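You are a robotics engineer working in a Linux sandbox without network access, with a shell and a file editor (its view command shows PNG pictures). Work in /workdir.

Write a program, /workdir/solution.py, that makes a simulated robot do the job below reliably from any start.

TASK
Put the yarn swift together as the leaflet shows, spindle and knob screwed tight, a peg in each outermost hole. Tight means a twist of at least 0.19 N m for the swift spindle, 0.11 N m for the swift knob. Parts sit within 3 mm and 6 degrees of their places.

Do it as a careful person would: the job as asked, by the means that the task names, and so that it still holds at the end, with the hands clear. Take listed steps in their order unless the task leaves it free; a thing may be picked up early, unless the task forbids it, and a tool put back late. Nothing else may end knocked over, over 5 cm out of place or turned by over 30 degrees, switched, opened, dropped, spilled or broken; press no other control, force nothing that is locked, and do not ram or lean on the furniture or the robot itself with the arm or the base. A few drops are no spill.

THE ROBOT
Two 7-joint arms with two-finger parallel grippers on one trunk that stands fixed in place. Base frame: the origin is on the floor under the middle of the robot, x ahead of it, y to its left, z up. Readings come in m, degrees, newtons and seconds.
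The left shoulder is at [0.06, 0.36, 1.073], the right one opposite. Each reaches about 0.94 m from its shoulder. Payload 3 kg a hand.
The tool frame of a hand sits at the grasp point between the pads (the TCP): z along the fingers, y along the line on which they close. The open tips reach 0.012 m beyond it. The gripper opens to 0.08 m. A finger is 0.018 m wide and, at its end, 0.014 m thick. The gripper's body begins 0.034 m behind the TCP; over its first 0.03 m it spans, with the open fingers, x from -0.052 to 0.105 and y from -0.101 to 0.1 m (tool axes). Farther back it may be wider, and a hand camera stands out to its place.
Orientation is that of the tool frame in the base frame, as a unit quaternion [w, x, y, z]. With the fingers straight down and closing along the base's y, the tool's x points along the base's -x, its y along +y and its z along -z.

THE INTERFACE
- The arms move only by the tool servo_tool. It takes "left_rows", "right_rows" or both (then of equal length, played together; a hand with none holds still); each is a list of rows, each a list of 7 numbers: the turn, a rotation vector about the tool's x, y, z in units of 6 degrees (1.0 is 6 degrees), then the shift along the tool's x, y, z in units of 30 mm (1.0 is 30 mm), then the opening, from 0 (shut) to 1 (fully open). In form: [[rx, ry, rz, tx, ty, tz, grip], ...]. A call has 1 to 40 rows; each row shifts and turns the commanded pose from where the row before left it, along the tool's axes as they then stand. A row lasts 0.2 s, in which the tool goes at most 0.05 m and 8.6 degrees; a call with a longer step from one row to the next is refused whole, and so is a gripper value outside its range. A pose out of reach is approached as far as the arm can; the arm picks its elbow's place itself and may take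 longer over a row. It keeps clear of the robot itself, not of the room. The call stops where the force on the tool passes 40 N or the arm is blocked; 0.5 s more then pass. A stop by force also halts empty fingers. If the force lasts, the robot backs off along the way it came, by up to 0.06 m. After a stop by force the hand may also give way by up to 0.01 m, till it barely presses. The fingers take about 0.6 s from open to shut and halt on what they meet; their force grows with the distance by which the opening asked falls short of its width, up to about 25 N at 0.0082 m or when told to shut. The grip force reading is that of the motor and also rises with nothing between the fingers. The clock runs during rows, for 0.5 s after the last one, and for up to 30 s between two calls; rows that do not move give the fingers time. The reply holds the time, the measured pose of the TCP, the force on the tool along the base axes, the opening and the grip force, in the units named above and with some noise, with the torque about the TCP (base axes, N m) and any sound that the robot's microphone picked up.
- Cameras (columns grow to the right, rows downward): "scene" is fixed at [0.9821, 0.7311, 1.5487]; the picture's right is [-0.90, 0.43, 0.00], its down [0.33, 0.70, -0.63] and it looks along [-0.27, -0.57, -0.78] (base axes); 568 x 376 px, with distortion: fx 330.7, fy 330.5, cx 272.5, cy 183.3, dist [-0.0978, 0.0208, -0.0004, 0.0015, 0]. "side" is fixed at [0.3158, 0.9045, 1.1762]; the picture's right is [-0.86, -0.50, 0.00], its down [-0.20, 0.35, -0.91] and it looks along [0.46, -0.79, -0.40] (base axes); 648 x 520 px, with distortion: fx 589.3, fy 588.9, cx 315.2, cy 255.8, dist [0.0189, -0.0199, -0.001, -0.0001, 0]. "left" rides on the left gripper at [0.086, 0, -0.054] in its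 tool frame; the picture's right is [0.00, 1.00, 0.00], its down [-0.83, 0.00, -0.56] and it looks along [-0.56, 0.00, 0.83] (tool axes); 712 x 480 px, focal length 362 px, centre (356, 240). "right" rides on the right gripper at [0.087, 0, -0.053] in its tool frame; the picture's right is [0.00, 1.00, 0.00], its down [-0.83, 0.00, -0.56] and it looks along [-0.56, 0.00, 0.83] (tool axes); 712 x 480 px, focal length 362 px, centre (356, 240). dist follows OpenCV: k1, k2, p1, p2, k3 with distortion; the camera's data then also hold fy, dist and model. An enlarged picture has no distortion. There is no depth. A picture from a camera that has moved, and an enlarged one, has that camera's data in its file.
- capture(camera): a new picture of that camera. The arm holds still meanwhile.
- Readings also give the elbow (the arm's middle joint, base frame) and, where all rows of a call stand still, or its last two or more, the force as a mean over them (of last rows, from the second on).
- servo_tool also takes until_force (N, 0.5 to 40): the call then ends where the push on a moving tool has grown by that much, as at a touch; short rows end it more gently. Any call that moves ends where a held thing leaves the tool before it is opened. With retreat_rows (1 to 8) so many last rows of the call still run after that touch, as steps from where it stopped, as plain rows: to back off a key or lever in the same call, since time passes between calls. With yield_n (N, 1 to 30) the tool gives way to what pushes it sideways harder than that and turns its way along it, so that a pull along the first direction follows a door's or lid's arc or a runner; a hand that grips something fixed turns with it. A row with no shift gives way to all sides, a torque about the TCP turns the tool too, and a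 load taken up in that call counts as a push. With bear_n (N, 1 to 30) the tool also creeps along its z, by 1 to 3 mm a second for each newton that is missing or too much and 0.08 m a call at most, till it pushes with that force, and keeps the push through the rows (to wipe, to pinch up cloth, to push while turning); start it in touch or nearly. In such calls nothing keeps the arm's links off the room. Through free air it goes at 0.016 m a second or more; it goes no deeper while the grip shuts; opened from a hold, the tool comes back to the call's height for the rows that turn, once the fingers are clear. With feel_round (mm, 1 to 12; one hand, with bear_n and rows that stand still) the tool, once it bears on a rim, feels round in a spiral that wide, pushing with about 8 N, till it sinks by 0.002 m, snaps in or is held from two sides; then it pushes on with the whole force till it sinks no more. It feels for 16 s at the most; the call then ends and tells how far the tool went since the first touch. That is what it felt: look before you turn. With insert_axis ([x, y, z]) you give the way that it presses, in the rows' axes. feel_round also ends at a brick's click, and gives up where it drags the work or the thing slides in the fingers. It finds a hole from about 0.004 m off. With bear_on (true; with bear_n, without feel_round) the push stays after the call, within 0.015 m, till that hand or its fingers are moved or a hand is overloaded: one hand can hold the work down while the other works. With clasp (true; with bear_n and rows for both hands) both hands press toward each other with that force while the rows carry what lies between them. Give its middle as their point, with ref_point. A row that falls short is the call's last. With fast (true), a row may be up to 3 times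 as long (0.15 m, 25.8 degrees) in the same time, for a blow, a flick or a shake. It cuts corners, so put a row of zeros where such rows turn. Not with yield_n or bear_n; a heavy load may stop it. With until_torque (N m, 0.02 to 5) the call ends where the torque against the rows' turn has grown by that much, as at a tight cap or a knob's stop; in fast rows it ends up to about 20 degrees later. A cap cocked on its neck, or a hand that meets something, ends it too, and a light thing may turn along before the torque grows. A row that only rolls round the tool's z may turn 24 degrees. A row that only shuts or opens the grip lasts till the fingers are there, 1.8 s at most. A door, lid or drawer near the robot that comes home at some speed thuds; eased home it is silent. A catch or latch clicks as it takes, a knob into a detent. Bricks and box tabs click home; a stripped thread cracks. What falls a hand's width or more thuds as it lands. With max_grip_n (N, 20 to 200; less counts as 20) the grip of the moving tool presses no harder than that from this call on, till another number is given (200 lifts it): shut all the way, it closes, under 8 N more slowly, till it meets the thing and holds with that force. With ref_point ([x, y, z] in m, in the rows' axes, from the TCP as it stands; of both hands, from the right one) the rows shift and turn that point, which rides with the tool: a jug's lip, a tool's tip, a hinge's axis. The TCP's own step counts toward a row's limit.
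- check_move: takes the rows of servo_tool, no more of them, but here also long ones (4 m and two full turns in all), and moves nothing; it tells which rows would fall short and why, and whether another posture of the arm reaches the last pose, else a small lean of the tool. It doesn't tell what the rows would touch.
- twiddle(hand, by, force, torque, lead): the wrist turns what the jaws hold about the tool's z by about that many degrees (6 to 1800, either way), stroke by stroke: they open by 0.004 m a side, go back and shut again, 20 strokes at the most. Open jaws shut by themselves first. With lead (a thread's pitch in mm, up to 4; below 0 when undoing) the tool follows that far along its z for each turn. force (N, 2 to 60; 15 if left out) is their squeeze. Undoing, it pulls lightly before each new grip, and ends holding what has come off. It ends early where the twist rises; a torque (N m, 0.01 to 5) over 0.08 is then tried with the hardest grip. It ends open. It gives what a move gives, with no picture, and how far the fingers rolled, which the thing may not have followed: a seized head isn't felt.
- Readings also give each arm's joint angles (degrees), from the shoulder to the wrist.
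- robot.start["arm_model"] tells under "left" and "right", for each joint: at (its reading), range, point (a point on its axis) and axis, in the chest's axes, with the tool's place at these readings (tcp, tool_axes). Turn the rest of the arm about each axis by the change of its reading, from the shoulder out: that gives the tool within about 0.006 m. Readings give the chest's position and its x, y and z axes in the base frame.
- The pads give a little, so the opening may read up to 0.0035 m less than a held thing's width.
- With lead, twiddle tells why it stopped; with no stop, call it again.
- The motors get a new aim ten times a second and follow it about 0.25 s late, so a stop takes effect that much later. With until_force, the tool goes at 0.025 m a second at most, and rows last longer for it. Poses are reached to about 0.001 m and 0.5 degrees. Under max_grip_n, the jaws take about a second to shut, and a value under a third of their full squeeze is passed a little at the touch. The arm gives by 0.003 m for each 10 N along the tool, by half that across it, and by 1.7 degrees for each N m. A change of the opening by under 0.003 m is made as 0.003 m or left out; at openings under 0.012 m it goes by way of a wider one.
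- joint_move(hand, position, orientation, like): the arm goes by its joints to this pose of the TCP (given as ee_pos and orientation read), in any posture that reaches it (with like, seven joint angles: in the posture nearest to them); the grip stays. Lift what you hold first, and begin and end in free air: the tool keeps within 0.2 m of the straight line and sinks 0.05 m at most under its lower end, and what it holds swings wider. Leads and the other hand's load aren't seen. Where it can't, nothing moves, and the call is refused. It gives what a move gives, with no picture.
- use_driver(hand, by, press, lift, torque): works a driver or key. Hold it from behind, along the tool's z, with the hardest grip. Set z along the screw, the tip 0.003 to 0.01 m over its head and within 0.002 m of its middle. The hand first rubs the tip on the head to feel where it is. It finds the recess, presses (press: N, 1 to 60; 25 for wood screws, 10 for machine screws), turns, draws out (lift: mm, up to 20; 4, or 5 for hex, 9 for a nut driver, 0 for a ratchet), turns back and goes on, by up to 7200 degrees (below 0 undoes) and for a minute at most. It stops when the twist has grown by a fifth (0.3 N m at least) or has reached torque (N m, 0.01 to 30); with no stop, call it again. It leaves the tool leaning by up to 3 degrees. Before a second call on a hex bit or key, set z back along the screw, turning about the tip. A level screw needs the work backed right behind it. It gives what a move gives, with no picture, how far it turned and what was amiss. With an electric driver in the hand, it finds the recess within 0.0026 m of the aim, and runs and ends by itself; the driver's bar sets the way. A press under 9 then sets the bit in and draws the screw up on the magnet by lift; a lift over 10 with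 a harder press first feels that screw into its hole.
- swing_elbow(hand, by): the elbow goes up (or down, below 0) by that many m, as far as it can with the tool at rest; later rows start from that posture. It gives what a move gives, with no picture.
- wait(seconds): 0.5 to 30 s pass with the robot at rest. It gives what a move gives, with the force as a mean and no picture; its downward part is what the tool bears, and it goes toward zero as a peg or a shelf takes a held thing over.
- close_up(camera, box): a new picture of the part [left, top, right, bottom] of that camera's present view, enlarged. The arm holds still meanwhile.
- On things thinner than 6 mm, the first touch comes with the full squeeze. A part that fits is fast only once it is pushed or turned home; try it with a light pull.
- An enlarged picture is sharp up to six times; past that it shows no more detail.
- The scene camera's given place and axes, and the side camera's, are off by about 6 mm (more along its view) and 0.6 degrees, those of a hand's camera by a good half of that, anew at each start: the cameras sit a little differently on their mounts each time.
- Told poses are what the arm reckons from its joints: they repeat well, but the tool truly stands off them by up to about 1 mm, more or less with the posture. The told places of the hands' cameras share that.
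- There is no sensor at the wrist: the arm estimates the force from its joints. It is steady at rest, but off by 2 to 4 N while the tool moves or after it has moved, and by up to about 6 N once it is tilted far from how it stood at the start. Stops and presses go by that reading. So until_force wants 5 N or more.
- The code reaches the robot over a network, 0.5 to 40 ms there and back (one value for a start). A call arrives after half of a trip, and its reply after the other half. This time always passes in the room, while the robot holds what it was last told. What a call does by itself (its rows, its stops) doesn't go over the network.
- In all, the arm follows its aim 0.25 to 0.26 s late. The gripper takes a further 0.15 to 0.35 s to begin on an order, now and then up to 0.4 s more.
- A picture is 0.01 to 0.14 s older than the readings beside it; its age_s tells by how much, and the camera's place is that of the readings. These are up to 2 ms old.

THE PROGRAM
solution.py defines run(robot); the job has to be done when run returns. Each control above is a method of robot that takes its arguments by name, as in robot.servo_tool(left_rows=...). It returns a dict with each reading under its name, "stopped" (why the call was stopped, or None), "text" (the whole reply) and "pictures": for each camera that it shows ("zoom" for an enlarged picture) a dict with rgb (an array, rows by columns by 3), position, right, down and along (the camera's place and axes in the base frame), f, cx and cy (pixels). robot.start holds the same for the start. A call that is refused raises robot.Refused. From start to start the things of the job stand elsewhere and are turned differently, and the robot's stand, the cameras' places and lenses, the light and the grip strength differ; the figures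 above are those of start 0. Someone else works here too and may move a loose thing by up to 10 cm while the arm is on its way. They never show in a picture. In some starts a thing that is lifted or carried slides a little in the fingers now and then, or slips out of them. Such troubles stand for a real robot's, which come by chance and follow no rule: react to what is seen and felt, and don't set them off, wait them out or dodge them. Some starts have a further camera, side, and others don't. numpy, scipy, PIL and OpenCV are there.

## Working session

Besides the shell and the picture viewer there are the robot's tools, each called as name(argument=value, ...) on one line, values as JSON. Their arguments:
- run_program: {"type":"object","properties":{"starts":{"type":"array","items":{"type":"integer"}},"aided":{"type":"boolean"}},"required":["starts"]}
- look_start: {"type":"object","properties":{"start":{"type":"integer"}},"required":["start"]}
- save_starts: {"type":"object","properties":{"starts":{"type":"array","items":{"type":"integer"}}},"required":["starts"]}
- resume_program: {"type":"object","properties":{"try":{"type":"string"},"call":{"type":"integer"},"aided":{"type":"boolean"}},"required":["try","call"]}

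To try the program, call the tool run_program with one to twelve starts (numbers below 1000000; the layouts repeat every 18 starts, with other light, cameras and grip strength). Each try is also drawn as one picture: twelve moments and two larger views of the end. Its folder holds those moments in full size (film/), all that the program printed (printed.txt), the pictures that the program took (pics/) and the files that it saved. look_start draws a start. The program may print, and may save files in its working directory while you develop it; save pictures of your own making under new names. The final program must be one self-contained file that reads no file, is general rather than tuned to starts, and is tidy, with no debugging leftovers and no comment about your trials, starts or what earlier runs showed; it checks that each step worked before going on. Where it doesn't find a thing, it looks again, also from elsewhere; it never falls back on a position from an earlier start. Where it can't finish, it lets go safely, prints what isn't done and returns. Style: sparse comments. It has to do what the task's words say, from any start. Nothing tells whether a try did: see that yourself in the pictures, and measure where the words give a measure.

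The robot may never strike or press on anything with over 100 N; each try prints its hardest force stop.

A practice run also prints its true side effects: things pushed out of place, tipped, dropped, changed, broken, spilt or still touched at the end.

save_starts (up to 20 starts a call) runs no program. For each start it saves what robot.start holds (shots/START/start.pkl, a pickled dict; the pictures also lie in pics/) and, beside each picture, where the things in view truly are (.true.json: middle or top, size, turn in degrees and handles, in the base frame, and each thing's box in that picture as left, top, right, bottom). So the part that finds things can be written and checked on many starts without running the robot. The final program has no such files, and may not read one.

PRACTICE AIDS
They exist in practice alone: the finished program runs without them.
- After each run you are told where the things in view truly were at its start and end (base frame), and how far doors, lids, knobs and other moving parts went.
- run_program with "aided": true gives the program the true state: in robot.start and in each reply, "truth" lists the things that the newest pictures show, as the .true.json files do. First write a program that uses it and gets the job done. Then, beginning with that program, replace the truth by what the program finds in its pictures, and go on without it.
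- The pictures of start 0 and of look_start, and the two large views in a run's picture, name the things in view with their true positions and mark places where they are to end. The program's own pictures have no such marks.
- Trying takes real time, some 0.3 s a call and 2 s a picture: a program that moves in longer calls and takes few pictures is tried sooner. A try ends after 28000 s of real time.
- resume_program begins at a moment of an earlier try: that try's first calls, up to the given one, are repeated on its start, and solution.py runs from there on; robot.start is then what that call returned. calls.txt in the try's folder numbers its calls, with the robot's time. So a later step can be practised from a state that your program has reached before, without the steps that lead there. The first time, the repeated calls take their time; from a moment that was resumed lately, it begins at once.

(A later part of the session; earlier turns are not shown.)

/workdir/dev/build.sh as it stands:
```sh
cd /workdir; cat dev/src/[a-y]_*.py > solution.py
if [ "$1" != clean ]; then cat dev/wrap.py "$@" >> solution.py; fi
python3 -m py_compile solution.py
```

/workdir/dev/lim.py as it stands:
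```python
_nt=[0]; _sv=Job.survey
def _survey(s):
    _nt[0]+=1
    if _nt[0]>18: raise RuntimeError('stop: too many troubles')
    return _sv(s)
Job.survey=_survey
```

```bash
cd /workdir; ls runs/043_start105 runs/043_start105/film | head -40; cat > dev/judge.py <<'E'
import numpy as np
# start: foot(x,y,yaw) ring lower(x,y,yaw) upper(x,y,yaw) pegs spindle knob   (mm)
D={
105:((764,229,-29),(764,229),(765,229,-119),(765,229,153),[(841,370),(622,302),(907,156),(688,89)],(764,229),(764,229)),
106:((758,166,-11),(758,166),(758,165,-102),(758,165,167),[(792,321),(915,129),(725,9),(602,202)],(758,166),(758,166)),
107:((748,166,-18),(749,166),(748,166,-109),(748,166,162),[(800,318),(900,117),(695,15),(595,215)],(748,166),(748,166)),
108:((769,158,-5),(770,157),(770,157,-96),(770,157,175),[(929,143),(787,316),(753,-2),(610,171)],(770,157),(770,157)),
109:((766,180,-19),(766,180),(766,179,-112),(767,179,-21),[(827,328),(916,122),(706,31),(617,237)],(766,180),(766,180)),
110:((761,159,-13),(762,159),(761,158,-104),(761,158,165),[(800,313),(916,116),(722,3),(607,201)],(761,159),(761,159)),
114:((750,180,-28),(751,179),(750,179,-119),(750,179,152),[(828,320),(892,105),(673,39),(608,254)],(751,180),(751,180)),
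116:((734,173,-11),(734,173),(735,173,-102),(735,173,-11),[(767,330),(893,142),(702,16),(578,203)],(735,173),(735,173)),
117:((748,169,174),(749,169),(748,168,81),(748,168,173),[(772,327),(906,148),(723,10),(588,189)],(748,169),(748,169)),
118:((745,173,175),(746,172),(746,172,83),(746,172,172),[(766,331),(904,149),(726,13),(587,196)],(745,173),(745,173)),
119:((766,167,-12),(766,166),(766,166,-104),(766,166,166),[(806,321),(921,127),(726,11),(611,205)],(766,167),(766,167)),
120:((758,168,-25),(757,168),(758,168,-116),(758,168,154),[(827,312),(903,98),(688,23),(614,237)],(758,168),(758,168))}
for s,(f,r,l,u,P,sp,k) in D.items():
    holes=[np.array(b[:2])+q*160*np.array([np.cos(np.radians(b[2])),np.sin(np.radians(b[2]))]) for b in (l,u) for q in (-1,1)]
    d=np.array([[np.hypot(*(np.array(p)-h)) for h in holes] for p in P])
    w=lambda a:(a+90)%180-90
    print(s,'pegs',d.min(1).round(1),sorted(d.argmin(1).tolist()),'off axis',max(np.hypot(a[0]-sp[0],a[1]-sp[1]) for a in (f,r,l,u,k)).round(1),'arms',w(u[2]-l[2]-90),'vs feet',w(u[2]-f[2]),w(l[2]-f[2]-90))
E
python3 dev/judge.py
```

```text
runs/043_start105:
calls.txt
film
film.png
pics
printed.txt
solution.py

runs/043_start105/film:
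00_0s.png
01_50s.png
02_86s.png
03_128s.png
04_184s.png
05_273s.png
06_435s.png
07_598s.png
08_777s.png
09_916s.png
10_1070s.png
11_1255s.png
105 pegs [1.9 0.6 0.7 0.6] [0, 1, 2, 3] off axis 1.0 arms 2 vs feet 2 0
106 pegs [0.9 1.1 0.6 1. ] [0, 1, 2, 3] off axis 1.0 arms -1 vs feet -2 -1
107 pegs [0.7 0.5 1.  0.9] [0, 1, 2, 3] off axis 1.0 arms 1 vs feet 0 -1
108 pegs [0.4 0.3 0.3 0.6] [0, 1, 2, 3] off axis 1.4 arms 1 vs feet 0 -1
109 pegs [1.2 0.5 0.4 0.9] [0, 1, 2, 3] off axis 1.4 arms 1 vs feet -2 -3
110 pegs [0.4 0.7 0.4 1.7] [0, 1, 2, 3] off axis 1.0 arms -1 vs feet -2 -1
114 pegs [1.1 1.3 0.6 0.7] [0, 1, 2, 3] off axis 1.4 arms 1 vs feet 0 -1
116 pegs [1.4 1.1 0.6 0.5] [0, 1, 2, 3] off axis 1.0 arms 1 vs feet 0 -1
117 pegs [1.4 1.  0.  1.9] [0, 1, 2, 3] off axis 1.0 arms 2 vs feet -1 -3
118 pegs [0.5 0.9 0.5 1.8] [0, 1, 2, 3] off axis 1.4 arms -1 vs feet -3 -2
119 pegs [1.3 0.4 1.3 0.4] [0, 1, 2, 3] off axis 1.0 arms 0 vs feet -2 -2
120 pegs [1.2 1.2 1.2 1.2] [0, 1, 2, 3] off axis 1.0 arms 0 vs feet -1 -1
```

View /workdir/runs/043_start105/film.png

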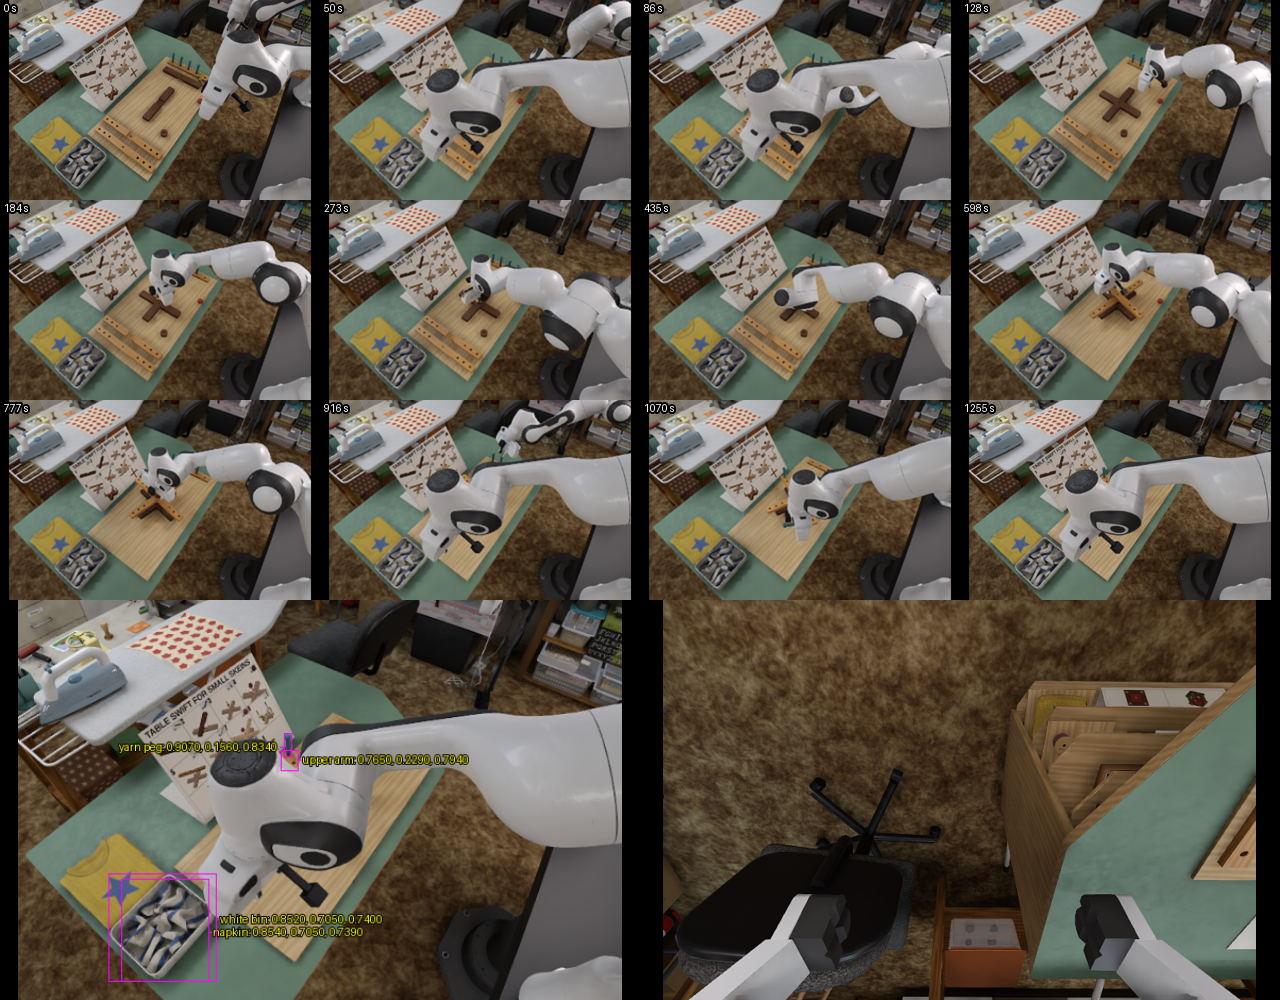

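```bash
cd /workdir; python3 - <<'E'
import glob,cv2,numpy as np
out=[]
for s in (105,106,107,108,109,110,114,116,117,118,119,120):
    f=sorted(glob.glob(f'runs/043_start{s}/pics/*_left.png'))
    im=cv2.resize(cv2.imread(f[-2]),(445,300)); cv2.putText(im,str(s),(5,20),0,0.7,(0,255,255),2); out.append(im)
cv2.imwrite('dev/ends043.png',np.vstack([np.hstack(out[i:i+3]) for i in range(0,12,3)]))
E
ls runs/043_start105/pics/*.png | tail -75 | xargs -n1 basename | tr '\n' ' '
```

```text
514_left.png 515_zoom.png 526_left.png 527_zoom.png 537_left.png 538_zoom.png 549_left.png 550_zoom.png 561_left.png 562_zoom.png 571_left.png 572_zoom.png 581_left.png 582_zoom.png 592_left.png 593_zoom.png 598_right.png 606_right.png 607_zoom.png 611_right.png 612_zoom.png 617_right.png 618_zoom.png 622_right.png 623_zoom.png 629_left.png 641_left.png 645_left.png 650_right.png 654_right.png 658_right.png 666_right.png 667_zoom.png 671_right.png 672_zoom.png 679_right.png 680_zoom.png 684_right.png 685_zoom.png 690_left.png 700_left.png 704_right.png 717_left.png 721_left.png 727_right.png 731_right.png 735_left.png 745_left.png 752_left.png 760_left.png 761_zoom.png 765_left.png 766_zoom.png 771_left.png 772_zoom.png 776_left.png 777_zoom.png 783_right.png 791_right.png 800_left.png 808_left.png 809_zoom.png 813_left.png 814_zoom.png 820_left.png 821_zoom.png 825_left.png 826_zoom.png 830_left.png 839_left.png 843_left.png 847_left.png 852_right.png 856_right.png 860_left.png 
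```

View /workdir/dev/ends043.png

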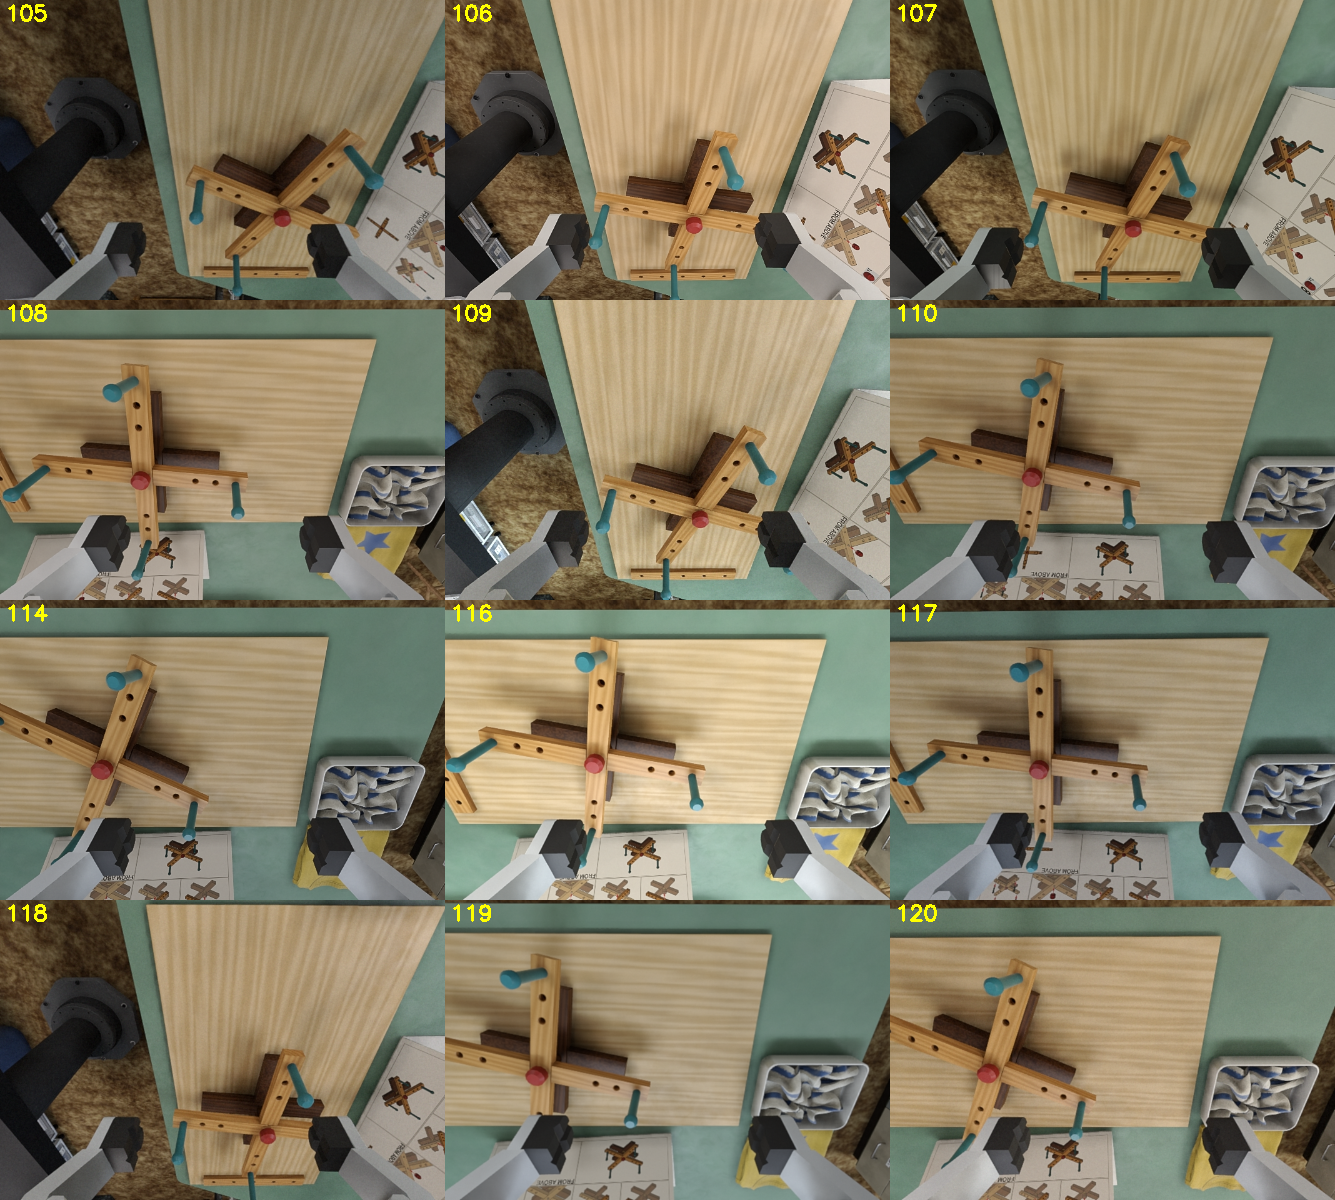

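```bash
cd /workdir; sh dev/build.sh dev/lim.py
```

```text
(no output)
```

run_program(starts=[87,88,89,90,91,92,93,94,95,97,102,103], aided=true)

```text
start 87: the program ran to its end; ended at 1077 s after 698 calls; force stops 0; side effects: none; picture: runs/044_start87/film.png
truly, at the start (base frame, m): cross foot middle [0.755, -0.027, 0.74], turned 0.0 degrees; spacer ring middle [0.63, 0.357, 0.739], turned 149.0 degrees; lower arm middle [0.755, 0.468, 0.738], turned 0.0 degrees; upper arm middle [0.746, 0.535, 0.738], turned 0.0 degrees; yarn peg middle [0.695, -0.112, 0.774], turned -90.0 degrees; yarn peg middle [0.755, -0.112, 0.774], turned -90.0 degrees; yarn peg middle [0.815, -0.112, 0.774], turned -90.0 degrees; yarn peg middle [0.875, -0.112, 0.774], turned -90.0 degrees; swift spindle middle [0.637, -0.07, 0.74], turned -175.0 degrees; swift knob middle [0.574, 0.069, 0.74], turned -164.0 degrees; swift base middle [0.755, 0.218, 0.74], turned -90.0 degrees; swift board middle [0.755, 0.218, 0.73], turned -90.0 degrees
truly, at the end (base frame, m): cross foot middle [0.75, 0.22, 0.74], turned -11.0 degrees; spacer ring middle [0.751, 0.22, 0.775], turned -62.0 degrees; lower arm middle [0.751, 0.22, 0.794], turned -102.0 degrees; upper arm middle [0.751, 0.22, 0.794], turned 169.0 degrees; yarn peg middle [0.784, 0.377, 0.835], turned 94.0 degrees; yarn peg middle [0.909, 0.188, 0.834], turned 151.0 degrees; yarn peg middle [0.718, 0.063, 0.835], turned 58.0 degrees; yarn peg middle [0.594, 0.251, 0.836], turned -47.0 degrees; swift spindle middle [0.751, 0.22, 0.773], turned 44.0 degrees; swift knob middle [0.751, 0.22, 0.815], turned -121.0 degrees; napkin middle [0.854, 0.705, 0.739], its own corners [[0.776, 0.796,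 0.725], [0.782, 0.632, 0.725], [0.929, 0.62, 0.736], [0.922, 0.765, 0.725]], 35% lying open; white bin middle [0.852, 0.705, 0.74], turned -90.0 degrees
Trying again: the spindle slipped out of the fingers.
Trying again: the upper arm slipped out of the fingers.
calls 698 pics 163 sim 1077.0 real 2378 cpu 128

start 88: the program ran to its end; ended at 939 s after 600 calls; force stops 0; side effects: none; picture: runs/044_start88/film.png
truly, at the start (base frame, m): cross foot middle [0.704, -0.086, 0.74], turned -8.0 degrees; spacer ring middle [0.685, 0.124, 0.739], turned 82.0 degrees; lower arm middle [0.755, 0.418, 0.738], turned 0.0 degrees; upper arm middle [0.855, 0.481, 0.738], turned 5.0 degrees; yarn peg middle [0.695, -0.162, 0.774], turned -90.0 degrees; yarn peg middle [0.755, -0.162, 0.774], turned -90.0 degrees; yarn peg middle [0.815, -0.162, 0.774], turned -90.0 degrees; yarn peg middle [0.875, -0.162, 0.774], turned -90.0 degrees; swift spindle middle [0.635, -0.162, 0.767], turned -90.0 degrees; swift knob middle [0.635, -0.002, 0.74], turned -90.0 degrees; swift base middle [0.755, 0.168, 0.74], turned -90.0 degrees; swift board middle [0.755, 0.168, 0.73], turned -90.0 degrees
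truly, at the end (base frame, m): cross foot middle [0.758, 0.167, 0.74], turned -61.0 degrees; spacer ring middle [0.759, 0.167, 0.775], turned -164.0 degrees; lower arm middle [0.759, 0.166, 0.794], turned -152.0 degrees; upper arm middle [0.759, 0.166, 0.794], turned 117.0 degrees; yarn peg middle [0.9, 0.242, 0.835], turned 43.0 degrees; yarn peg middle [0.687, 0.309, 0.836], turned 162.0 degrees; yarn peg middle [0.832, 0.023, 0.834], turned -48.0 degrees; yarn peg middle [0.619, 0.091, 0.835], turned 8.0 degrees; swift spindle middle [0.758, 0.166, 0.773], turned 95.0 degrees; swift knob middle [0.758, 0.166, 0.815], turned 114.0 degrees; napkin middle [0.854, 0.655, 0.739], its own corners [[0.776, 0.746, 0.725], [0.782, 0.582, 0.725], [0.928, 0.57, 0.736], [0.922, 0.715, 0.725]], 35% lying open; white bin middle [0.852, 0.655, 0.74], turned -90.0 degrees
calls 600 pics 145 sim 939.3 real 2064 cpu 109

start 89: the program ran to its end; ended at 992 s after 667 calls; force stops 0; side effects: none; picture: runs/044_start89/film.png
truly, at the start (base frame, m): cross foot middle [0.742, -0.083, 0.74], turned -10.0 degrees; spacer ring middle [0.642, 0.22, 0.739], turned -62.0 degrees; lower arm middle [0.755, 0.418, 0.738], turned 0.0 degrees; upper arm middle [0.755, 0.493, 0.738], turned 0.0 degrees; yarn peg middle [0.695, -0.162, 0.774], turned -90.0 degrees; yarn peg middle [0.755, -0.162, 0.774], turned -90.0 degrees; yarn peg middle [0.815, -0.162, 0.774], turned -90.0 degrees; yarn peg middle [0.875, -0.162, 0.774], turned -90.0 degrees; swift spindle middle [0.578, -0.106, 0.74], turned -108.0 degrees; swift knob middle [0.591, 0.005, 0.74], turned -107.0 degrees; swift base middle [0.755, 0.168, 0.74], turned -90.0 degrees; swift board middle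 [0.755, 0.168, 0.73], turned -90.0 degrees
truly, at the end (base frame, m): cross foot middle [0.752, 0.165, 0.74], turned -13.0 degrees; spacer ring middle [0.753, 0.165, 0.775], turned 88.0 degrees; lower arm middle [0.752, 0.165, 0.794], turned -102.0 degrees; upper arm middle [0.752, 0.165, 0.794], turned 167.0 degrees; yarn peg middle [0.785, 0.321, 0.835], turned 94.0 degrees; yarn peg middle [0.908, 0.128, 0.836], turned 128.0 degrees; yarn peg middle [0.718, 0.008, 0.835], turned 58.0 degrees; yarn peg middle [0.596, 0.202, 0.834], turned -34.0 degrees; swift spindle middle [0.753, 0.166, 0.773], turned 34.0 degrees; swift knob middle [0.753, 0.166, 0.815], turned -60.0 degrees; napkin middle [0.854, 0.655, 0.739], its own corners [[0.776, 0.746, 0.725], [0.782, 0.582, 0.725], [0.929, 0.57, 0.736], [0.922, 0.715, 0.725]], 35% lying open; white bin middle [0.852, 0.655, 0.74], turned -90.0 degrees
calls 667 pics 163 sim 991.6 real 2210 cpu 119

start 90: the program ran to its end; ended at 1097 s after 735 calls; force stops 0; side effects: none; picture: runs/044_start90/film.png
truly, at the start (base frame, m): cross foot middle [0.755, -0.077, 0.74], turned 0.0 degrees; spacer ring middle [0.578, 0.221, 0.739], turned 174.0 degrees; lower arm middle [0.755, 0.418, 0.738], turned 0.0 degrees; upper arm middle [0.755, 0.493, 0.738], turned 0.0 degrees; yarn peg middle [0.695, -0.162, 0.774], turned -90.0 degrees; yarn peg middle [0.755, -0.162, 0.774], turned -90.0 degrees; yarn peg middle [0.815, -0.162, 0.774], turned -90.0 degrees; yarn peg middle [0.875, -0.162, 0.774], turned -90.0 degrees; swift spindle middle [0.591, -0.085, 0.74], turned -132.0 degrees; swift knob middle [0.813, 0.012, 0.74], turned -22.0 degrees; swift base middle [0.755, 0.168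, 0.74], turned -90.0 degrees; swift board middle [0.755, 0.168, 0.73], turned -90.0 degrees
truly, at the end (base frame, m): cross foot middle [0.749, 0.174, 0.74], turned 111.0 degrees; spacer ring middle [0.749, 0.173, 0.775], turned -87.0 degrees; lower arm middle [0.749, 0.173, 0.794], turned -160.0 degrees; upper arm middle [0.749, 0.173, 0.794], turned 109.0 degrees; yarn peg middle [0.9, 0.227, 0.835], turned 37.0 degrees; yarn peg middle [0.698, 0.325, 0.835], turned 131.0 degrees; yarn peg middle [0.801, 0.022, 0.835], turned -53.0 degrees; yarn peg middle [0.599, 0.119, 0.835], turned 0.0 degrees; swift spindle middle [0.749, 0.174, 0.773], turned -50.0 degrees; swift knob middle [0.749, 0.174, 0.815], turned -30.0 degrees; napkin middle [0.854, 0.655, 0.739], its own corners [[0.776, 0.746, 0.725], [0.782, 0.582, 0.725], [0.929, 0.57, 0.736], [0.922, 0.715, 0.725]], 35% lying open; white bin middle [0.852, 0.655, 0.74], turned -90.0 degrees
Trying again: the swift is not where it was.
calls 735 pics 171 sim 1097.4 real 2448 cpu 138

start 91: the program ran to its end; ended at 1129 s after 764 calls; force stops 0; side effects: none; picture: runs/044_start91/film.png
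truly, at the start (base frame, m): cross foot middle [0.755, -0.077, 0.74], turned 0.0 degrees; spacer ring middle [0.604, 0.185, 0.739], turned -61.0 degrees; lower arm middle [0.755, 0.418, 0.738], turned 0.0 degrees; upper arm middle [0.773, 0.485, 0.738], turned -180.0 degrees; yarn peg middle [0.695, -0.162, 0.774], turned -90.0 degrees; yarn peg middle [0.755, -0.162, 0.774], turned -90.0 degrees; yarn peg middle [0.815, -0.162, 0.774], turned -90.0 degrees; yarn peg middle [0.875, -0.162, 0.774], turned -90.0 degrees; swift spindle middle [0.573, -0.109, 0.739], turned 168.0 degrees; swift knob middle [0.765, -0.007, 0.74], turned 109.0 degrees; swift base middle [0.755, 0.168, 0.74], turned -90.0 degrees; swift board middle [0.755, 0.168, 0.73], turned -90.0 degrees
truly, at the end (base frame, m): cross foot middle [0.775, 0.18, 0.74], turned -6.0 degrees; spacer ring middle [0.776, 0.18, 0.775], turned 109.0 degrees; lower arm middle [0.776, 0.18, 0.794], turned -98.0 degrees; upper arm middle [0.776, 0.18, 0.794], turned -7.0 degrees; yarn peg middle [0.798, 0.338, 0.835], turned 84.0 degrees; yarn peg middle [0.935, 0.16, 0.835], turned 155.0 degrees; yarn peg middle [0.754, 0.021, 0.835], turned 63.0 degrees; yarn peg middle [0.617, 0.199, 0.835], turned -27.0 degrees; swift spindle middle [0.776, 0.18, 0.773], turned 25.0 degrees; swift knob middle [0.776, 0.18, 0.815], turned 13.0 degrees; napkin middle [0.854, 0.655, 0.739], its own corners [[0.776, 0.746, 0.725], [0.782, 0.582, 0.725], [0.928, 0.57, 0.736], [0.922, 0.715, 0.725]], 35% lying open; white bin middle [0.852, 0.655, 0.74], turned -90.0 degrees
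calls 764 pics 171 sim 1129.3 real 2425 cpu 135

start 92: the program ran to its end; ended at 1138 s after 723 calls; force stops 0; side effects: none; picture: runs/044_start92/film.png
truly, at the start (base frame, m): cross foot middle [0.755, -0.077, 0.74], turned 0.0 degrees; spacer ring middle [0.652, 0.151, 0.739], turned -95.0 degrees; lower arm middle [0.755, 0.418, 0.738], turned 0.0 degrees; upper arm middle [0.755, 0.493, 0.738], turned 0.0 degrees; yarn peg middle [0.695, -0.162, 0.774], turned -90.0 degrees; yarn peg middle [0.755, -0.162, 0.774], turned -90.0 degrees; yarn peg middle [0.815, -0.162, 0.774], turned -90.0 degrees; yarn peg middle [0.875, -0.162, 0.774], turned -90.0 degrees; swift spindle middle [0.711, -0.019, 0.74], turned -177.0 degrees; swift knob middle [0.591, -0.07, 0.74], turned -34.0 degrees; swift base middle [0.755, 0.168, 0.74], turned -90.0 degrees; swift board middle [0.755, 0.168, 0.73], turned -90.0 degrees
truly, at the end (base frame, m): cross foot middle [0.764, 0.18, 0.74], turned -30.0 degrees; spacer ring middle [0.764, 0.181, 0.775], turned 123.0 degrees; lower arm middle [0.764, 0.181, 0.794], turned -120.0 degrees; upper arm middle [0.764, 0.181, 0.794], turned 149.0 degrees; yarn peg middle [0.843, 0.32, 0.835], turned 76.0 degrees; yarn peg middle [0.901, 0.099, 0.836], turned 161.0 degrees; yarn peg middle [0.626, 0.263, 0.834], turned 169.0 degrees; yarn peg middle [0.684, 0.042, 0.835], turned -99.0 degrees; swift spindle middle [0.764, 0.18, 0.773], turned -6.0 degrees; swift knob middle [0.764, 0.18, 0.815], turned 39.0 degrees; napkin middle [0.854, 0.655, 0.739], its own corners [[0.776, 0.746, 0.725], [0.782, 0.582, 0.725], [0.928, 0.57, 0.736], [0.922, 0.715, 0.725]], 35% lying open; white bin middle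 [0.852, 0.655, 0.74], turned -90.0 degrees
truly, parts that move: shipping carton back bottom flap turns from 90 (shut) to 0 (open) degrees: 0 at the start, 0 to 0 on the way, 0 at the end; shipping carton right bottom flap turns from 90 (shut) to 0 (open) degrees: -0 at the start, -0 to -0 on the way, -0 at the end
Trying again: the fingers did not close on the part.
calls 723 pics 168 sim 1138.3 real 2422 cpu 141

start 93: the program ran to its end; ended at 953 s after 637 calls; force stops 0; side effects: none; picture: runs/044_start93/film.png
truly, at the start (base frame, m): cross foot middle [0.755, -0.077, 0.74], turned 0.0 degrees; spacer ring middle [0.633, 0.176, 0.739], turned -6.0 degrees; lower arm middle [0.755, 0.418, 0.738], turned 0.0 degrees; upper arm middle [0.755, 0.493, 0.738], turned 0.0 degrees; yarn peg middle [0.695, -0.162, 0.774], turned -90.0 degrees; yarn peg middle [0.755, -0.162, 0.774], turned -90.0 degrees; yarn peg middle [0.815, -0.162, 0.774], turned -90.0 degrees; yarn peg middle [0.875, -0.162, 0.774], turned -90.0 degrees; swift spindle middle [0.716, -0.009, 0.74], turned -145.0 degrees; swift knob middle [0.603, 0.01, 0.74], turned -84.0 degrees; swift base middle [0.755, 0.168, 0.74], turned -90.0 degrees; swift board middle [0.755, 0.168, 0.73], turned -90.0 degrees
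truly, at the end (base frame, m): cross foot middle [0.745, 0.169, 0.74], turned -2.0 degrees; spacer ring middle [0.745, 0.169, 0.775], turned 165.0 degrees; lower arm middle [0.746, 0.169, 0.794], turned -94.0 degrees; upper arm middle [0.746, 0.169, 0.794], turned 177.0 degrees; yarn peg middle [0.757, 0.329, 0.835], turned 86.0 degrees; yarn peg middle [0.906, 0.161, 0.834], turned 170.0 degrees; yarn peg middle [0.734, 0.009, 0.835], turned 66.0 degrees; yarn peg middle [0.586, 0.176, 0.836], turned -22.0 degrees; swift spindle middle [0.745, 0.169, 0.773], turned 25.0 degrees; swift knob middle [0.745, 0.169, 0.815], turned -30.0 degrees; napkin middle [0.854, 0.655, 0.739], its own corners [[0.776, 0.746, 0.725], [0.782, 0.582, 0.725], [0.929, 0.57, 0.736], [0.922, 0.715, 0.725]], 35% lying open; white bin middle [0.852, 0.655, 0.74], turned -90.0 degrees
truly, parts that move: shipping carton back bottom flap turns from 90 (shut) to 0 (open) degrees: 0 at the start, 0 to 0 on the way, 0 at the end; shipping carton right bottom flap turns from 90 (shut) to 0 (open) degrees: -0 at the start, -0 to -0 on the way, -0 at the end
calls 637 pics 151 sim 953.0 real 2045 cpu 115

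start 94: the program ran to its end; ended at 1025 s after 676 calls; force stops 0; side effects: none; picture: runs/044_start94/film.png
truly, at the start (base frame, m): cross foot middle [0.755, -0.077, 0.74], turned 0.0 degrees; spacer ring middle [0.635, 0.249, 0.739], turned -123.0 degrees; lower arm middle [0.755, 0.418, 0.738], turned 0.0 degrees; upper arm middle [0.71, 0.506, 0.738], turned 7.0 degrees; yarn peg middle [0.695, -0.162, 0.774], turned -90.0 degrees; yarn peg middle [0.755, -0.162, 0.774], turned -90.0 degrees; yarn peg middle [0.815, -0.162, 0.774], turned -90.0 degrees; yarn peg middle [0.875, -0.162, 0.774], turned -90.0 degrees; swift spindle middle [0.594, 0.005, 0.74], turned -151.0 degrees; swift knob middle [0.68, -0.002, 0.74], turned 139.0 degrees; swift base middle [0.755, 0.168, 0.74], turned -90.0 degrees; swift board middle [0.755, 0.168, 0.73], turned -90.0 degrees
truly, at the end (base frame, m): cross foot middle [0.765, 0.172, 0.74], turned -6.0 degrees; spacer ring middle [0.765, 0.171, 0.775], turned 42.0 degrees; lower arm middle [0.765, 0.171, 0.794], turned -98.0 degrees; upper arm middle [0.765, 0.171, 0.794], turned 170.0 degrees; yarn peg middle [0.789, 0.33, 0.835], turned 100.0 degrees; yarn peg middle [0.923, 0.144, 0.835], turned 133.0 degrees; yarn peg middle [0.741, 0.013, 0.835], turned 62.0 degrees; yarn peg middle [0.607, 0.198, 0.835], turned -31.0 degrees; swift spindle middle [0.765, 0.172, 0.773], turned 38.0 degrees; swift knob middle [0.765, 0.172, 0.815], turned 25.0 degrees; napkin middle [0.854, 0.655, 0.739], its own corners [[0.776, 0.746, 0.725], [0.782, 0.582, 0.725], [0.929, 0.57, 0.736], [0.922, 0.715, 0.725]], 35% lying open; white bin middle [0.852, 0.655, 0.74], turned -90.0 degrees
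calls 676 pics 167 sim 1025.1 real 2326 cpu 123

start 95: the program ran to its end; ended at 998 s after 654 calls; force stops 0; side effects: none; picture: runs/044_start95/film.png
truly, at the start (base frame, m): cross foot middle [0.755, -0.077, 0.74], turned 0.0 degrees; spacer ring middle [0.641, 0.153, 0.739], turned -96.0 degrees; lower arm middle [0.755, 0.418, 0.738], turned 0.0 degrees; upper arm middle [0.755, 0.493, 0.738], turned 0.0 degrees; yarn peg middle [0.695, -0.162, 0.774], turned -90.0 degrees; yarn peg middle [0.755, -0.162, 0.774], turned -90.0 degrees; yarn peg middle [0.815, -0.162, 0.774], turned -90.0 degrees; yarn peg middle [0.875, -0.162, 0.774], turned -90.0 degrees; swift spindle middle [0.586, -0.084, 0.74], turned 16.0 degrees; swift knob middle [0.579, -0.176, 0.74], turned 66.0 degrees; swift base middle [0.755, 0.168, 0.74], turned -90.0 degrees; swift board middle [0.755, 0.168, 0.73], turned -90.0 degrees
truly, at the end (base frame, m): cross foot middle [0.743, 0.175, 0.74], turned -11.0 degrees; spacer ring middle [0.744, 0.175, 0.775], turned 61.0 degrees; lower arm middle [0.744, 0.175, 0.794], turned -102.0 degrees; upper arm middle [0.744, 0.175, 0.794], turned 168.0 degrees; yarn peg middle [0.778, 0.331, 0.835], turned 93.0 degrees; yarn peg middle [0.902, 0.142, 0.834], turned 151.0 degrees; yarn peg middle [0.71, 0.018, 0.835], turned 59.0 degrees; yarn peg middle [0.588, 0.207, 0.836], turned -32.0 degrees; swift spindle middle [0.744, 0.175, 0.773], turned 15.0 degrees; swift knob middle [0.744, 0.175, 0.815], turned 110.0 degrees; napkin middle [0.854, 0.655, 0.739], its own corners [[0.776, 0.746, 0.725], [0.782, 0.582, 0.725], [0.929, 0.57, 0.736], [0.922, 0.715, 0.725]], 35% lying open; white bin middle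 [0.852, 0.655, 0.74], turned -90.0 degrees
Trying again: the ring is not where it was.
calls 654 pics 156 sim 998.0 real 2131 cpu 122

start 97: the program ran to its end; ended at 952 s after 616 calls; force stops 0; side effects: none; picture: runs/044_start97/film.png
truly, at the start (base frame, m): cross foot middle [0.713, -0.068, 0.74], turned 172.0 degrees; spacer ring middle [0.555, 0.253, 0.738], turned -99.0 degrees; lower arm middle [0.755, 0.418, 0.738], turned 0.0 degrees; upper arm middle [0.755, 0.493, 0.738], turned 0.0 degrees; yarn peg middle [0.695, -0.162, 0.774], turned -90.0 degrees; yarn peg middle [0.755, -0.162, 0.774], turned -90.0 degrees; yarn peg middle [0.815, -0.162, 0.774], turned -90.0 degrees; yarn peg middle [0.875, -0.162, 0.774], turned -90.0 degrees; swift spindle middle [0.595, -0.137, 0.74], turned -121.0 degrees; swift knob middle [0.692, 0.016, 0.74], turned 59.0 degrees; swift base middle [0.755, 0.168, 0.74], turned -90.0 degrees; swift board middle [0.755, 0.168, 0.73], turned -90.0 degrees
truly, at the end (base frame, m): cross foot middle [0.764, 0.169, 0.74], turned 167.0 degrees; spacer ring middle [0.765, 0.169, 0.775], turned 174.0 degrees; lower arm middle [0.765, 0.168, 0.794], turned -104.0 degrees; upper arm middle [0.765, 0.168, 0.794], turned 166.0 degrees; yarn peg middle [0.803, 0.324, 0.835], turned 92.0 degrees; yarn peg middle [0.92, 0.128, 0.834], turned 146.0 degrees; yarn peg middle [0.726, 0.013, 0.835], turned 57.0 degrees; yarn peg middle [0.61, 0.208, 0.836], turned -35.0 degrees; swift spindle middle [0.764, 0.169, 0.773], turned 34.0 degrees; swift knob middle [0.764, 0.169, 0.815], turned 106.0 degrees; napkin middle [0.854, 0.655, 0.739], its own corners [[0.776, 0.746, 0.725], [0.782, 0.582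, 0.725], [0.929, 0.57, 0.736], [0.922, 0.715, 0.725]], 35% lying open; white bin middle [0.852, 0.655, 0.74], turned -90.0 degrees
calls 616 pics 147 sim 952.0 real 2114 cpu 115

start 102: the program ran to its end; ended at 1191 s after 735 calls; force stops 0; side effects: none; picture: runs/044_start102/film.png
truly, at the start (base frame, m): cross foot middle [0.828, -0.003, 0.74], turned 87.0 degrees; spacer ring middle [0.626, 0.22, 0.739], turned -93.0 degrees; lower arm middle [0.755, 0.418, 0.738], turned 0.0 degrees; upper arm middle [0.755, 0.493, 0.738], turned 0.0 degrees; yarn peg middle [0.695, -0.162, 0.774], turned -90.0 degrees; yarn peg middle [0.755, -0.162, 0.774], turned -90.0 degrees; yarn peg middle [0.815, -0.162, 0.774], turned -90.0 degrees; yarn peg middle [0.875, -0.162, 0.774], turned -90.0 degrees; swift spindle middle [0.591, -0.143, 0.74], turned 31.0 degrees; swift knob middle [0.587, -0.069, 0.74], turned -89.0 degrees; swift base middle [0.755, 0.168, 0.74], turned -90.0 degrees; swift board middle [0.755, 0.168, 0.73], turned -90.0 degrees
truly, at the end (base frame, m): cross foot middle [0.76, 0.176, 0.74], turned -22.0 degrees; spacer ring middle [0.761, 0.176, 0.775], turned 86.0 degrees; lower arm middle [0.761, 0.176, 0.794], turned -111.0 degrees; upper arm middle [0.761, 0.176, 0.794], turned 157.0 degrees; yarn peg middle [0.909, 0.114, 0.834], turned 139.0 degrees; yarn peg middle [0.703, 0.027, 0.835], turned 98.0 degrees; yarn peg middle [0.82, 0.325, 0.835], turned -123.0 degrees; yarn peg middle [0.613, 0.237, 0.836], turned 178.0 degrees; swift spindle middle [0.761, 0.177, 0.773], turned 5.0 degrees; swift knob middle [0.761, 0.177, 0.815], turned -9.0 degrees; napkin middle [0.854, 0.655, 0.739], its own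 corners [[0.776, 0.746, 0.725], [0.782, 0.582, 0.725], [0.929, 0.57, 0.736], [0.922, 0.715, 0.725]], 35% lying open; white bin middle [0.852, 0.655, 0.74], turned -90.0 degrees
Trying again: the peg does not go into the rack.
Trying again: the spindle slipped out of the fingers.
Trying again: the ring is not where it was.
calls 735 pics 166 sim 1190.6 real 2470 cpu 170

start 103: the program ran to its end; ended at 1060 s after 739 calls; force stops 0; side effects: none; picture: runs/044_start103/film.png
truly, at the start (base frame, m): cross foot middle [0.755, -0.077, 0.74], turned 0.0 degrees; spacer ring middle [0.625, 0.221, 0.739], turned 105.0 degrees; lower arm middle [0.709, 0.399, 0.738], turned -179.0 degrees; upper arm middle [0.755, 0.493, 0.738], turned 0.0 degrees; yarn peg middle [0.695, -0.162, 0.774], turned -90.0 degrees; yarn peg middle [0.755, -0.162, 0.774], turned -90.0 degrees; yarn peg middle [0.815, -0.162, 0.774], turned -90.0 degrees; yarn peg middle [0.875, -0.162, 0.774], turned -90.0 degrees; swift spindle middle [0.572, -0.035, 0.739], turned 165.0 degrees; swift knob middle [0.683, 0.006, 0.74], turned 171.0 degrees; swift base middle [0.755, 0.168, 0.74], turned -90.0 degrees; swift board middle [0.755, 0.168, 0.73], turned -90.0 degrees
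truly, at the end (base frame, m): cross foot middle [0.764, 0.162, 0.74], turned -18.0 degrees; spacer ring middle [0.764, 0.161, 0.775], turned -103.0 degrees; lower arm middle [0.764, 0.161, 0.794], turned 70.0 degrees; upper arm middle [0.764, 0.161, 0.794], turned 160.0 degrees; yarn peg middle [0.819, 0.312, 0.835], turned 89.0 degrees; yarn peg middle [0.914, 0.105, 0.834], turned 140.0 degrees; yarn peg middle [0.71, 0.011, 0.835], turned 49.0 degrees; yarn peg middle [0.615, 0.217, 0.836], turned -41.0 degrees; swift spindle middle [0.764, 0.162, 0.773], turned 9.0 degrees; swift knob middle [0.764, 0.162, 0.815], turned -157.0 degrees; napkin middle [0.854, 0.655, 0.739], its own corners [[0.776, 0.746, 0.725], [0.782, 0.582, 0.725], [0.929, 0.57, 0.736], [0.922, 0.715, 0.725]], 35% lying open; white bin middle [0.852, 0.655, 0.74], turned -90.0 degrees
calls 739 pics 173 sim 1059.5 real 2293 cpu 136
```

```bash
cd /workdir; sh dev/build.sh clean; md5sum solution.py dev/sol_043.py; wc -l solution.py; ls runs | tail -30
```

```text
91845188a0a6c64697204fb124643618  solution.py
91845188a0a6c64697204fb124643618  dev/sol_043.py
1868 solution.py
042_start81
042_start82
042_start83
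042_start84
042_start85
042_start86
043_start105
043_start106
043_start107
043_start108
043_start109
043_start110
043_start114
043_start116
043_start117
043_start118
043_start119
043_start120
044_start102
044_start103
044_start87
044_start88
044_start89
044_start90
044_start91
044_start92
044_start93
044_start94
044_start95
044_start97
```

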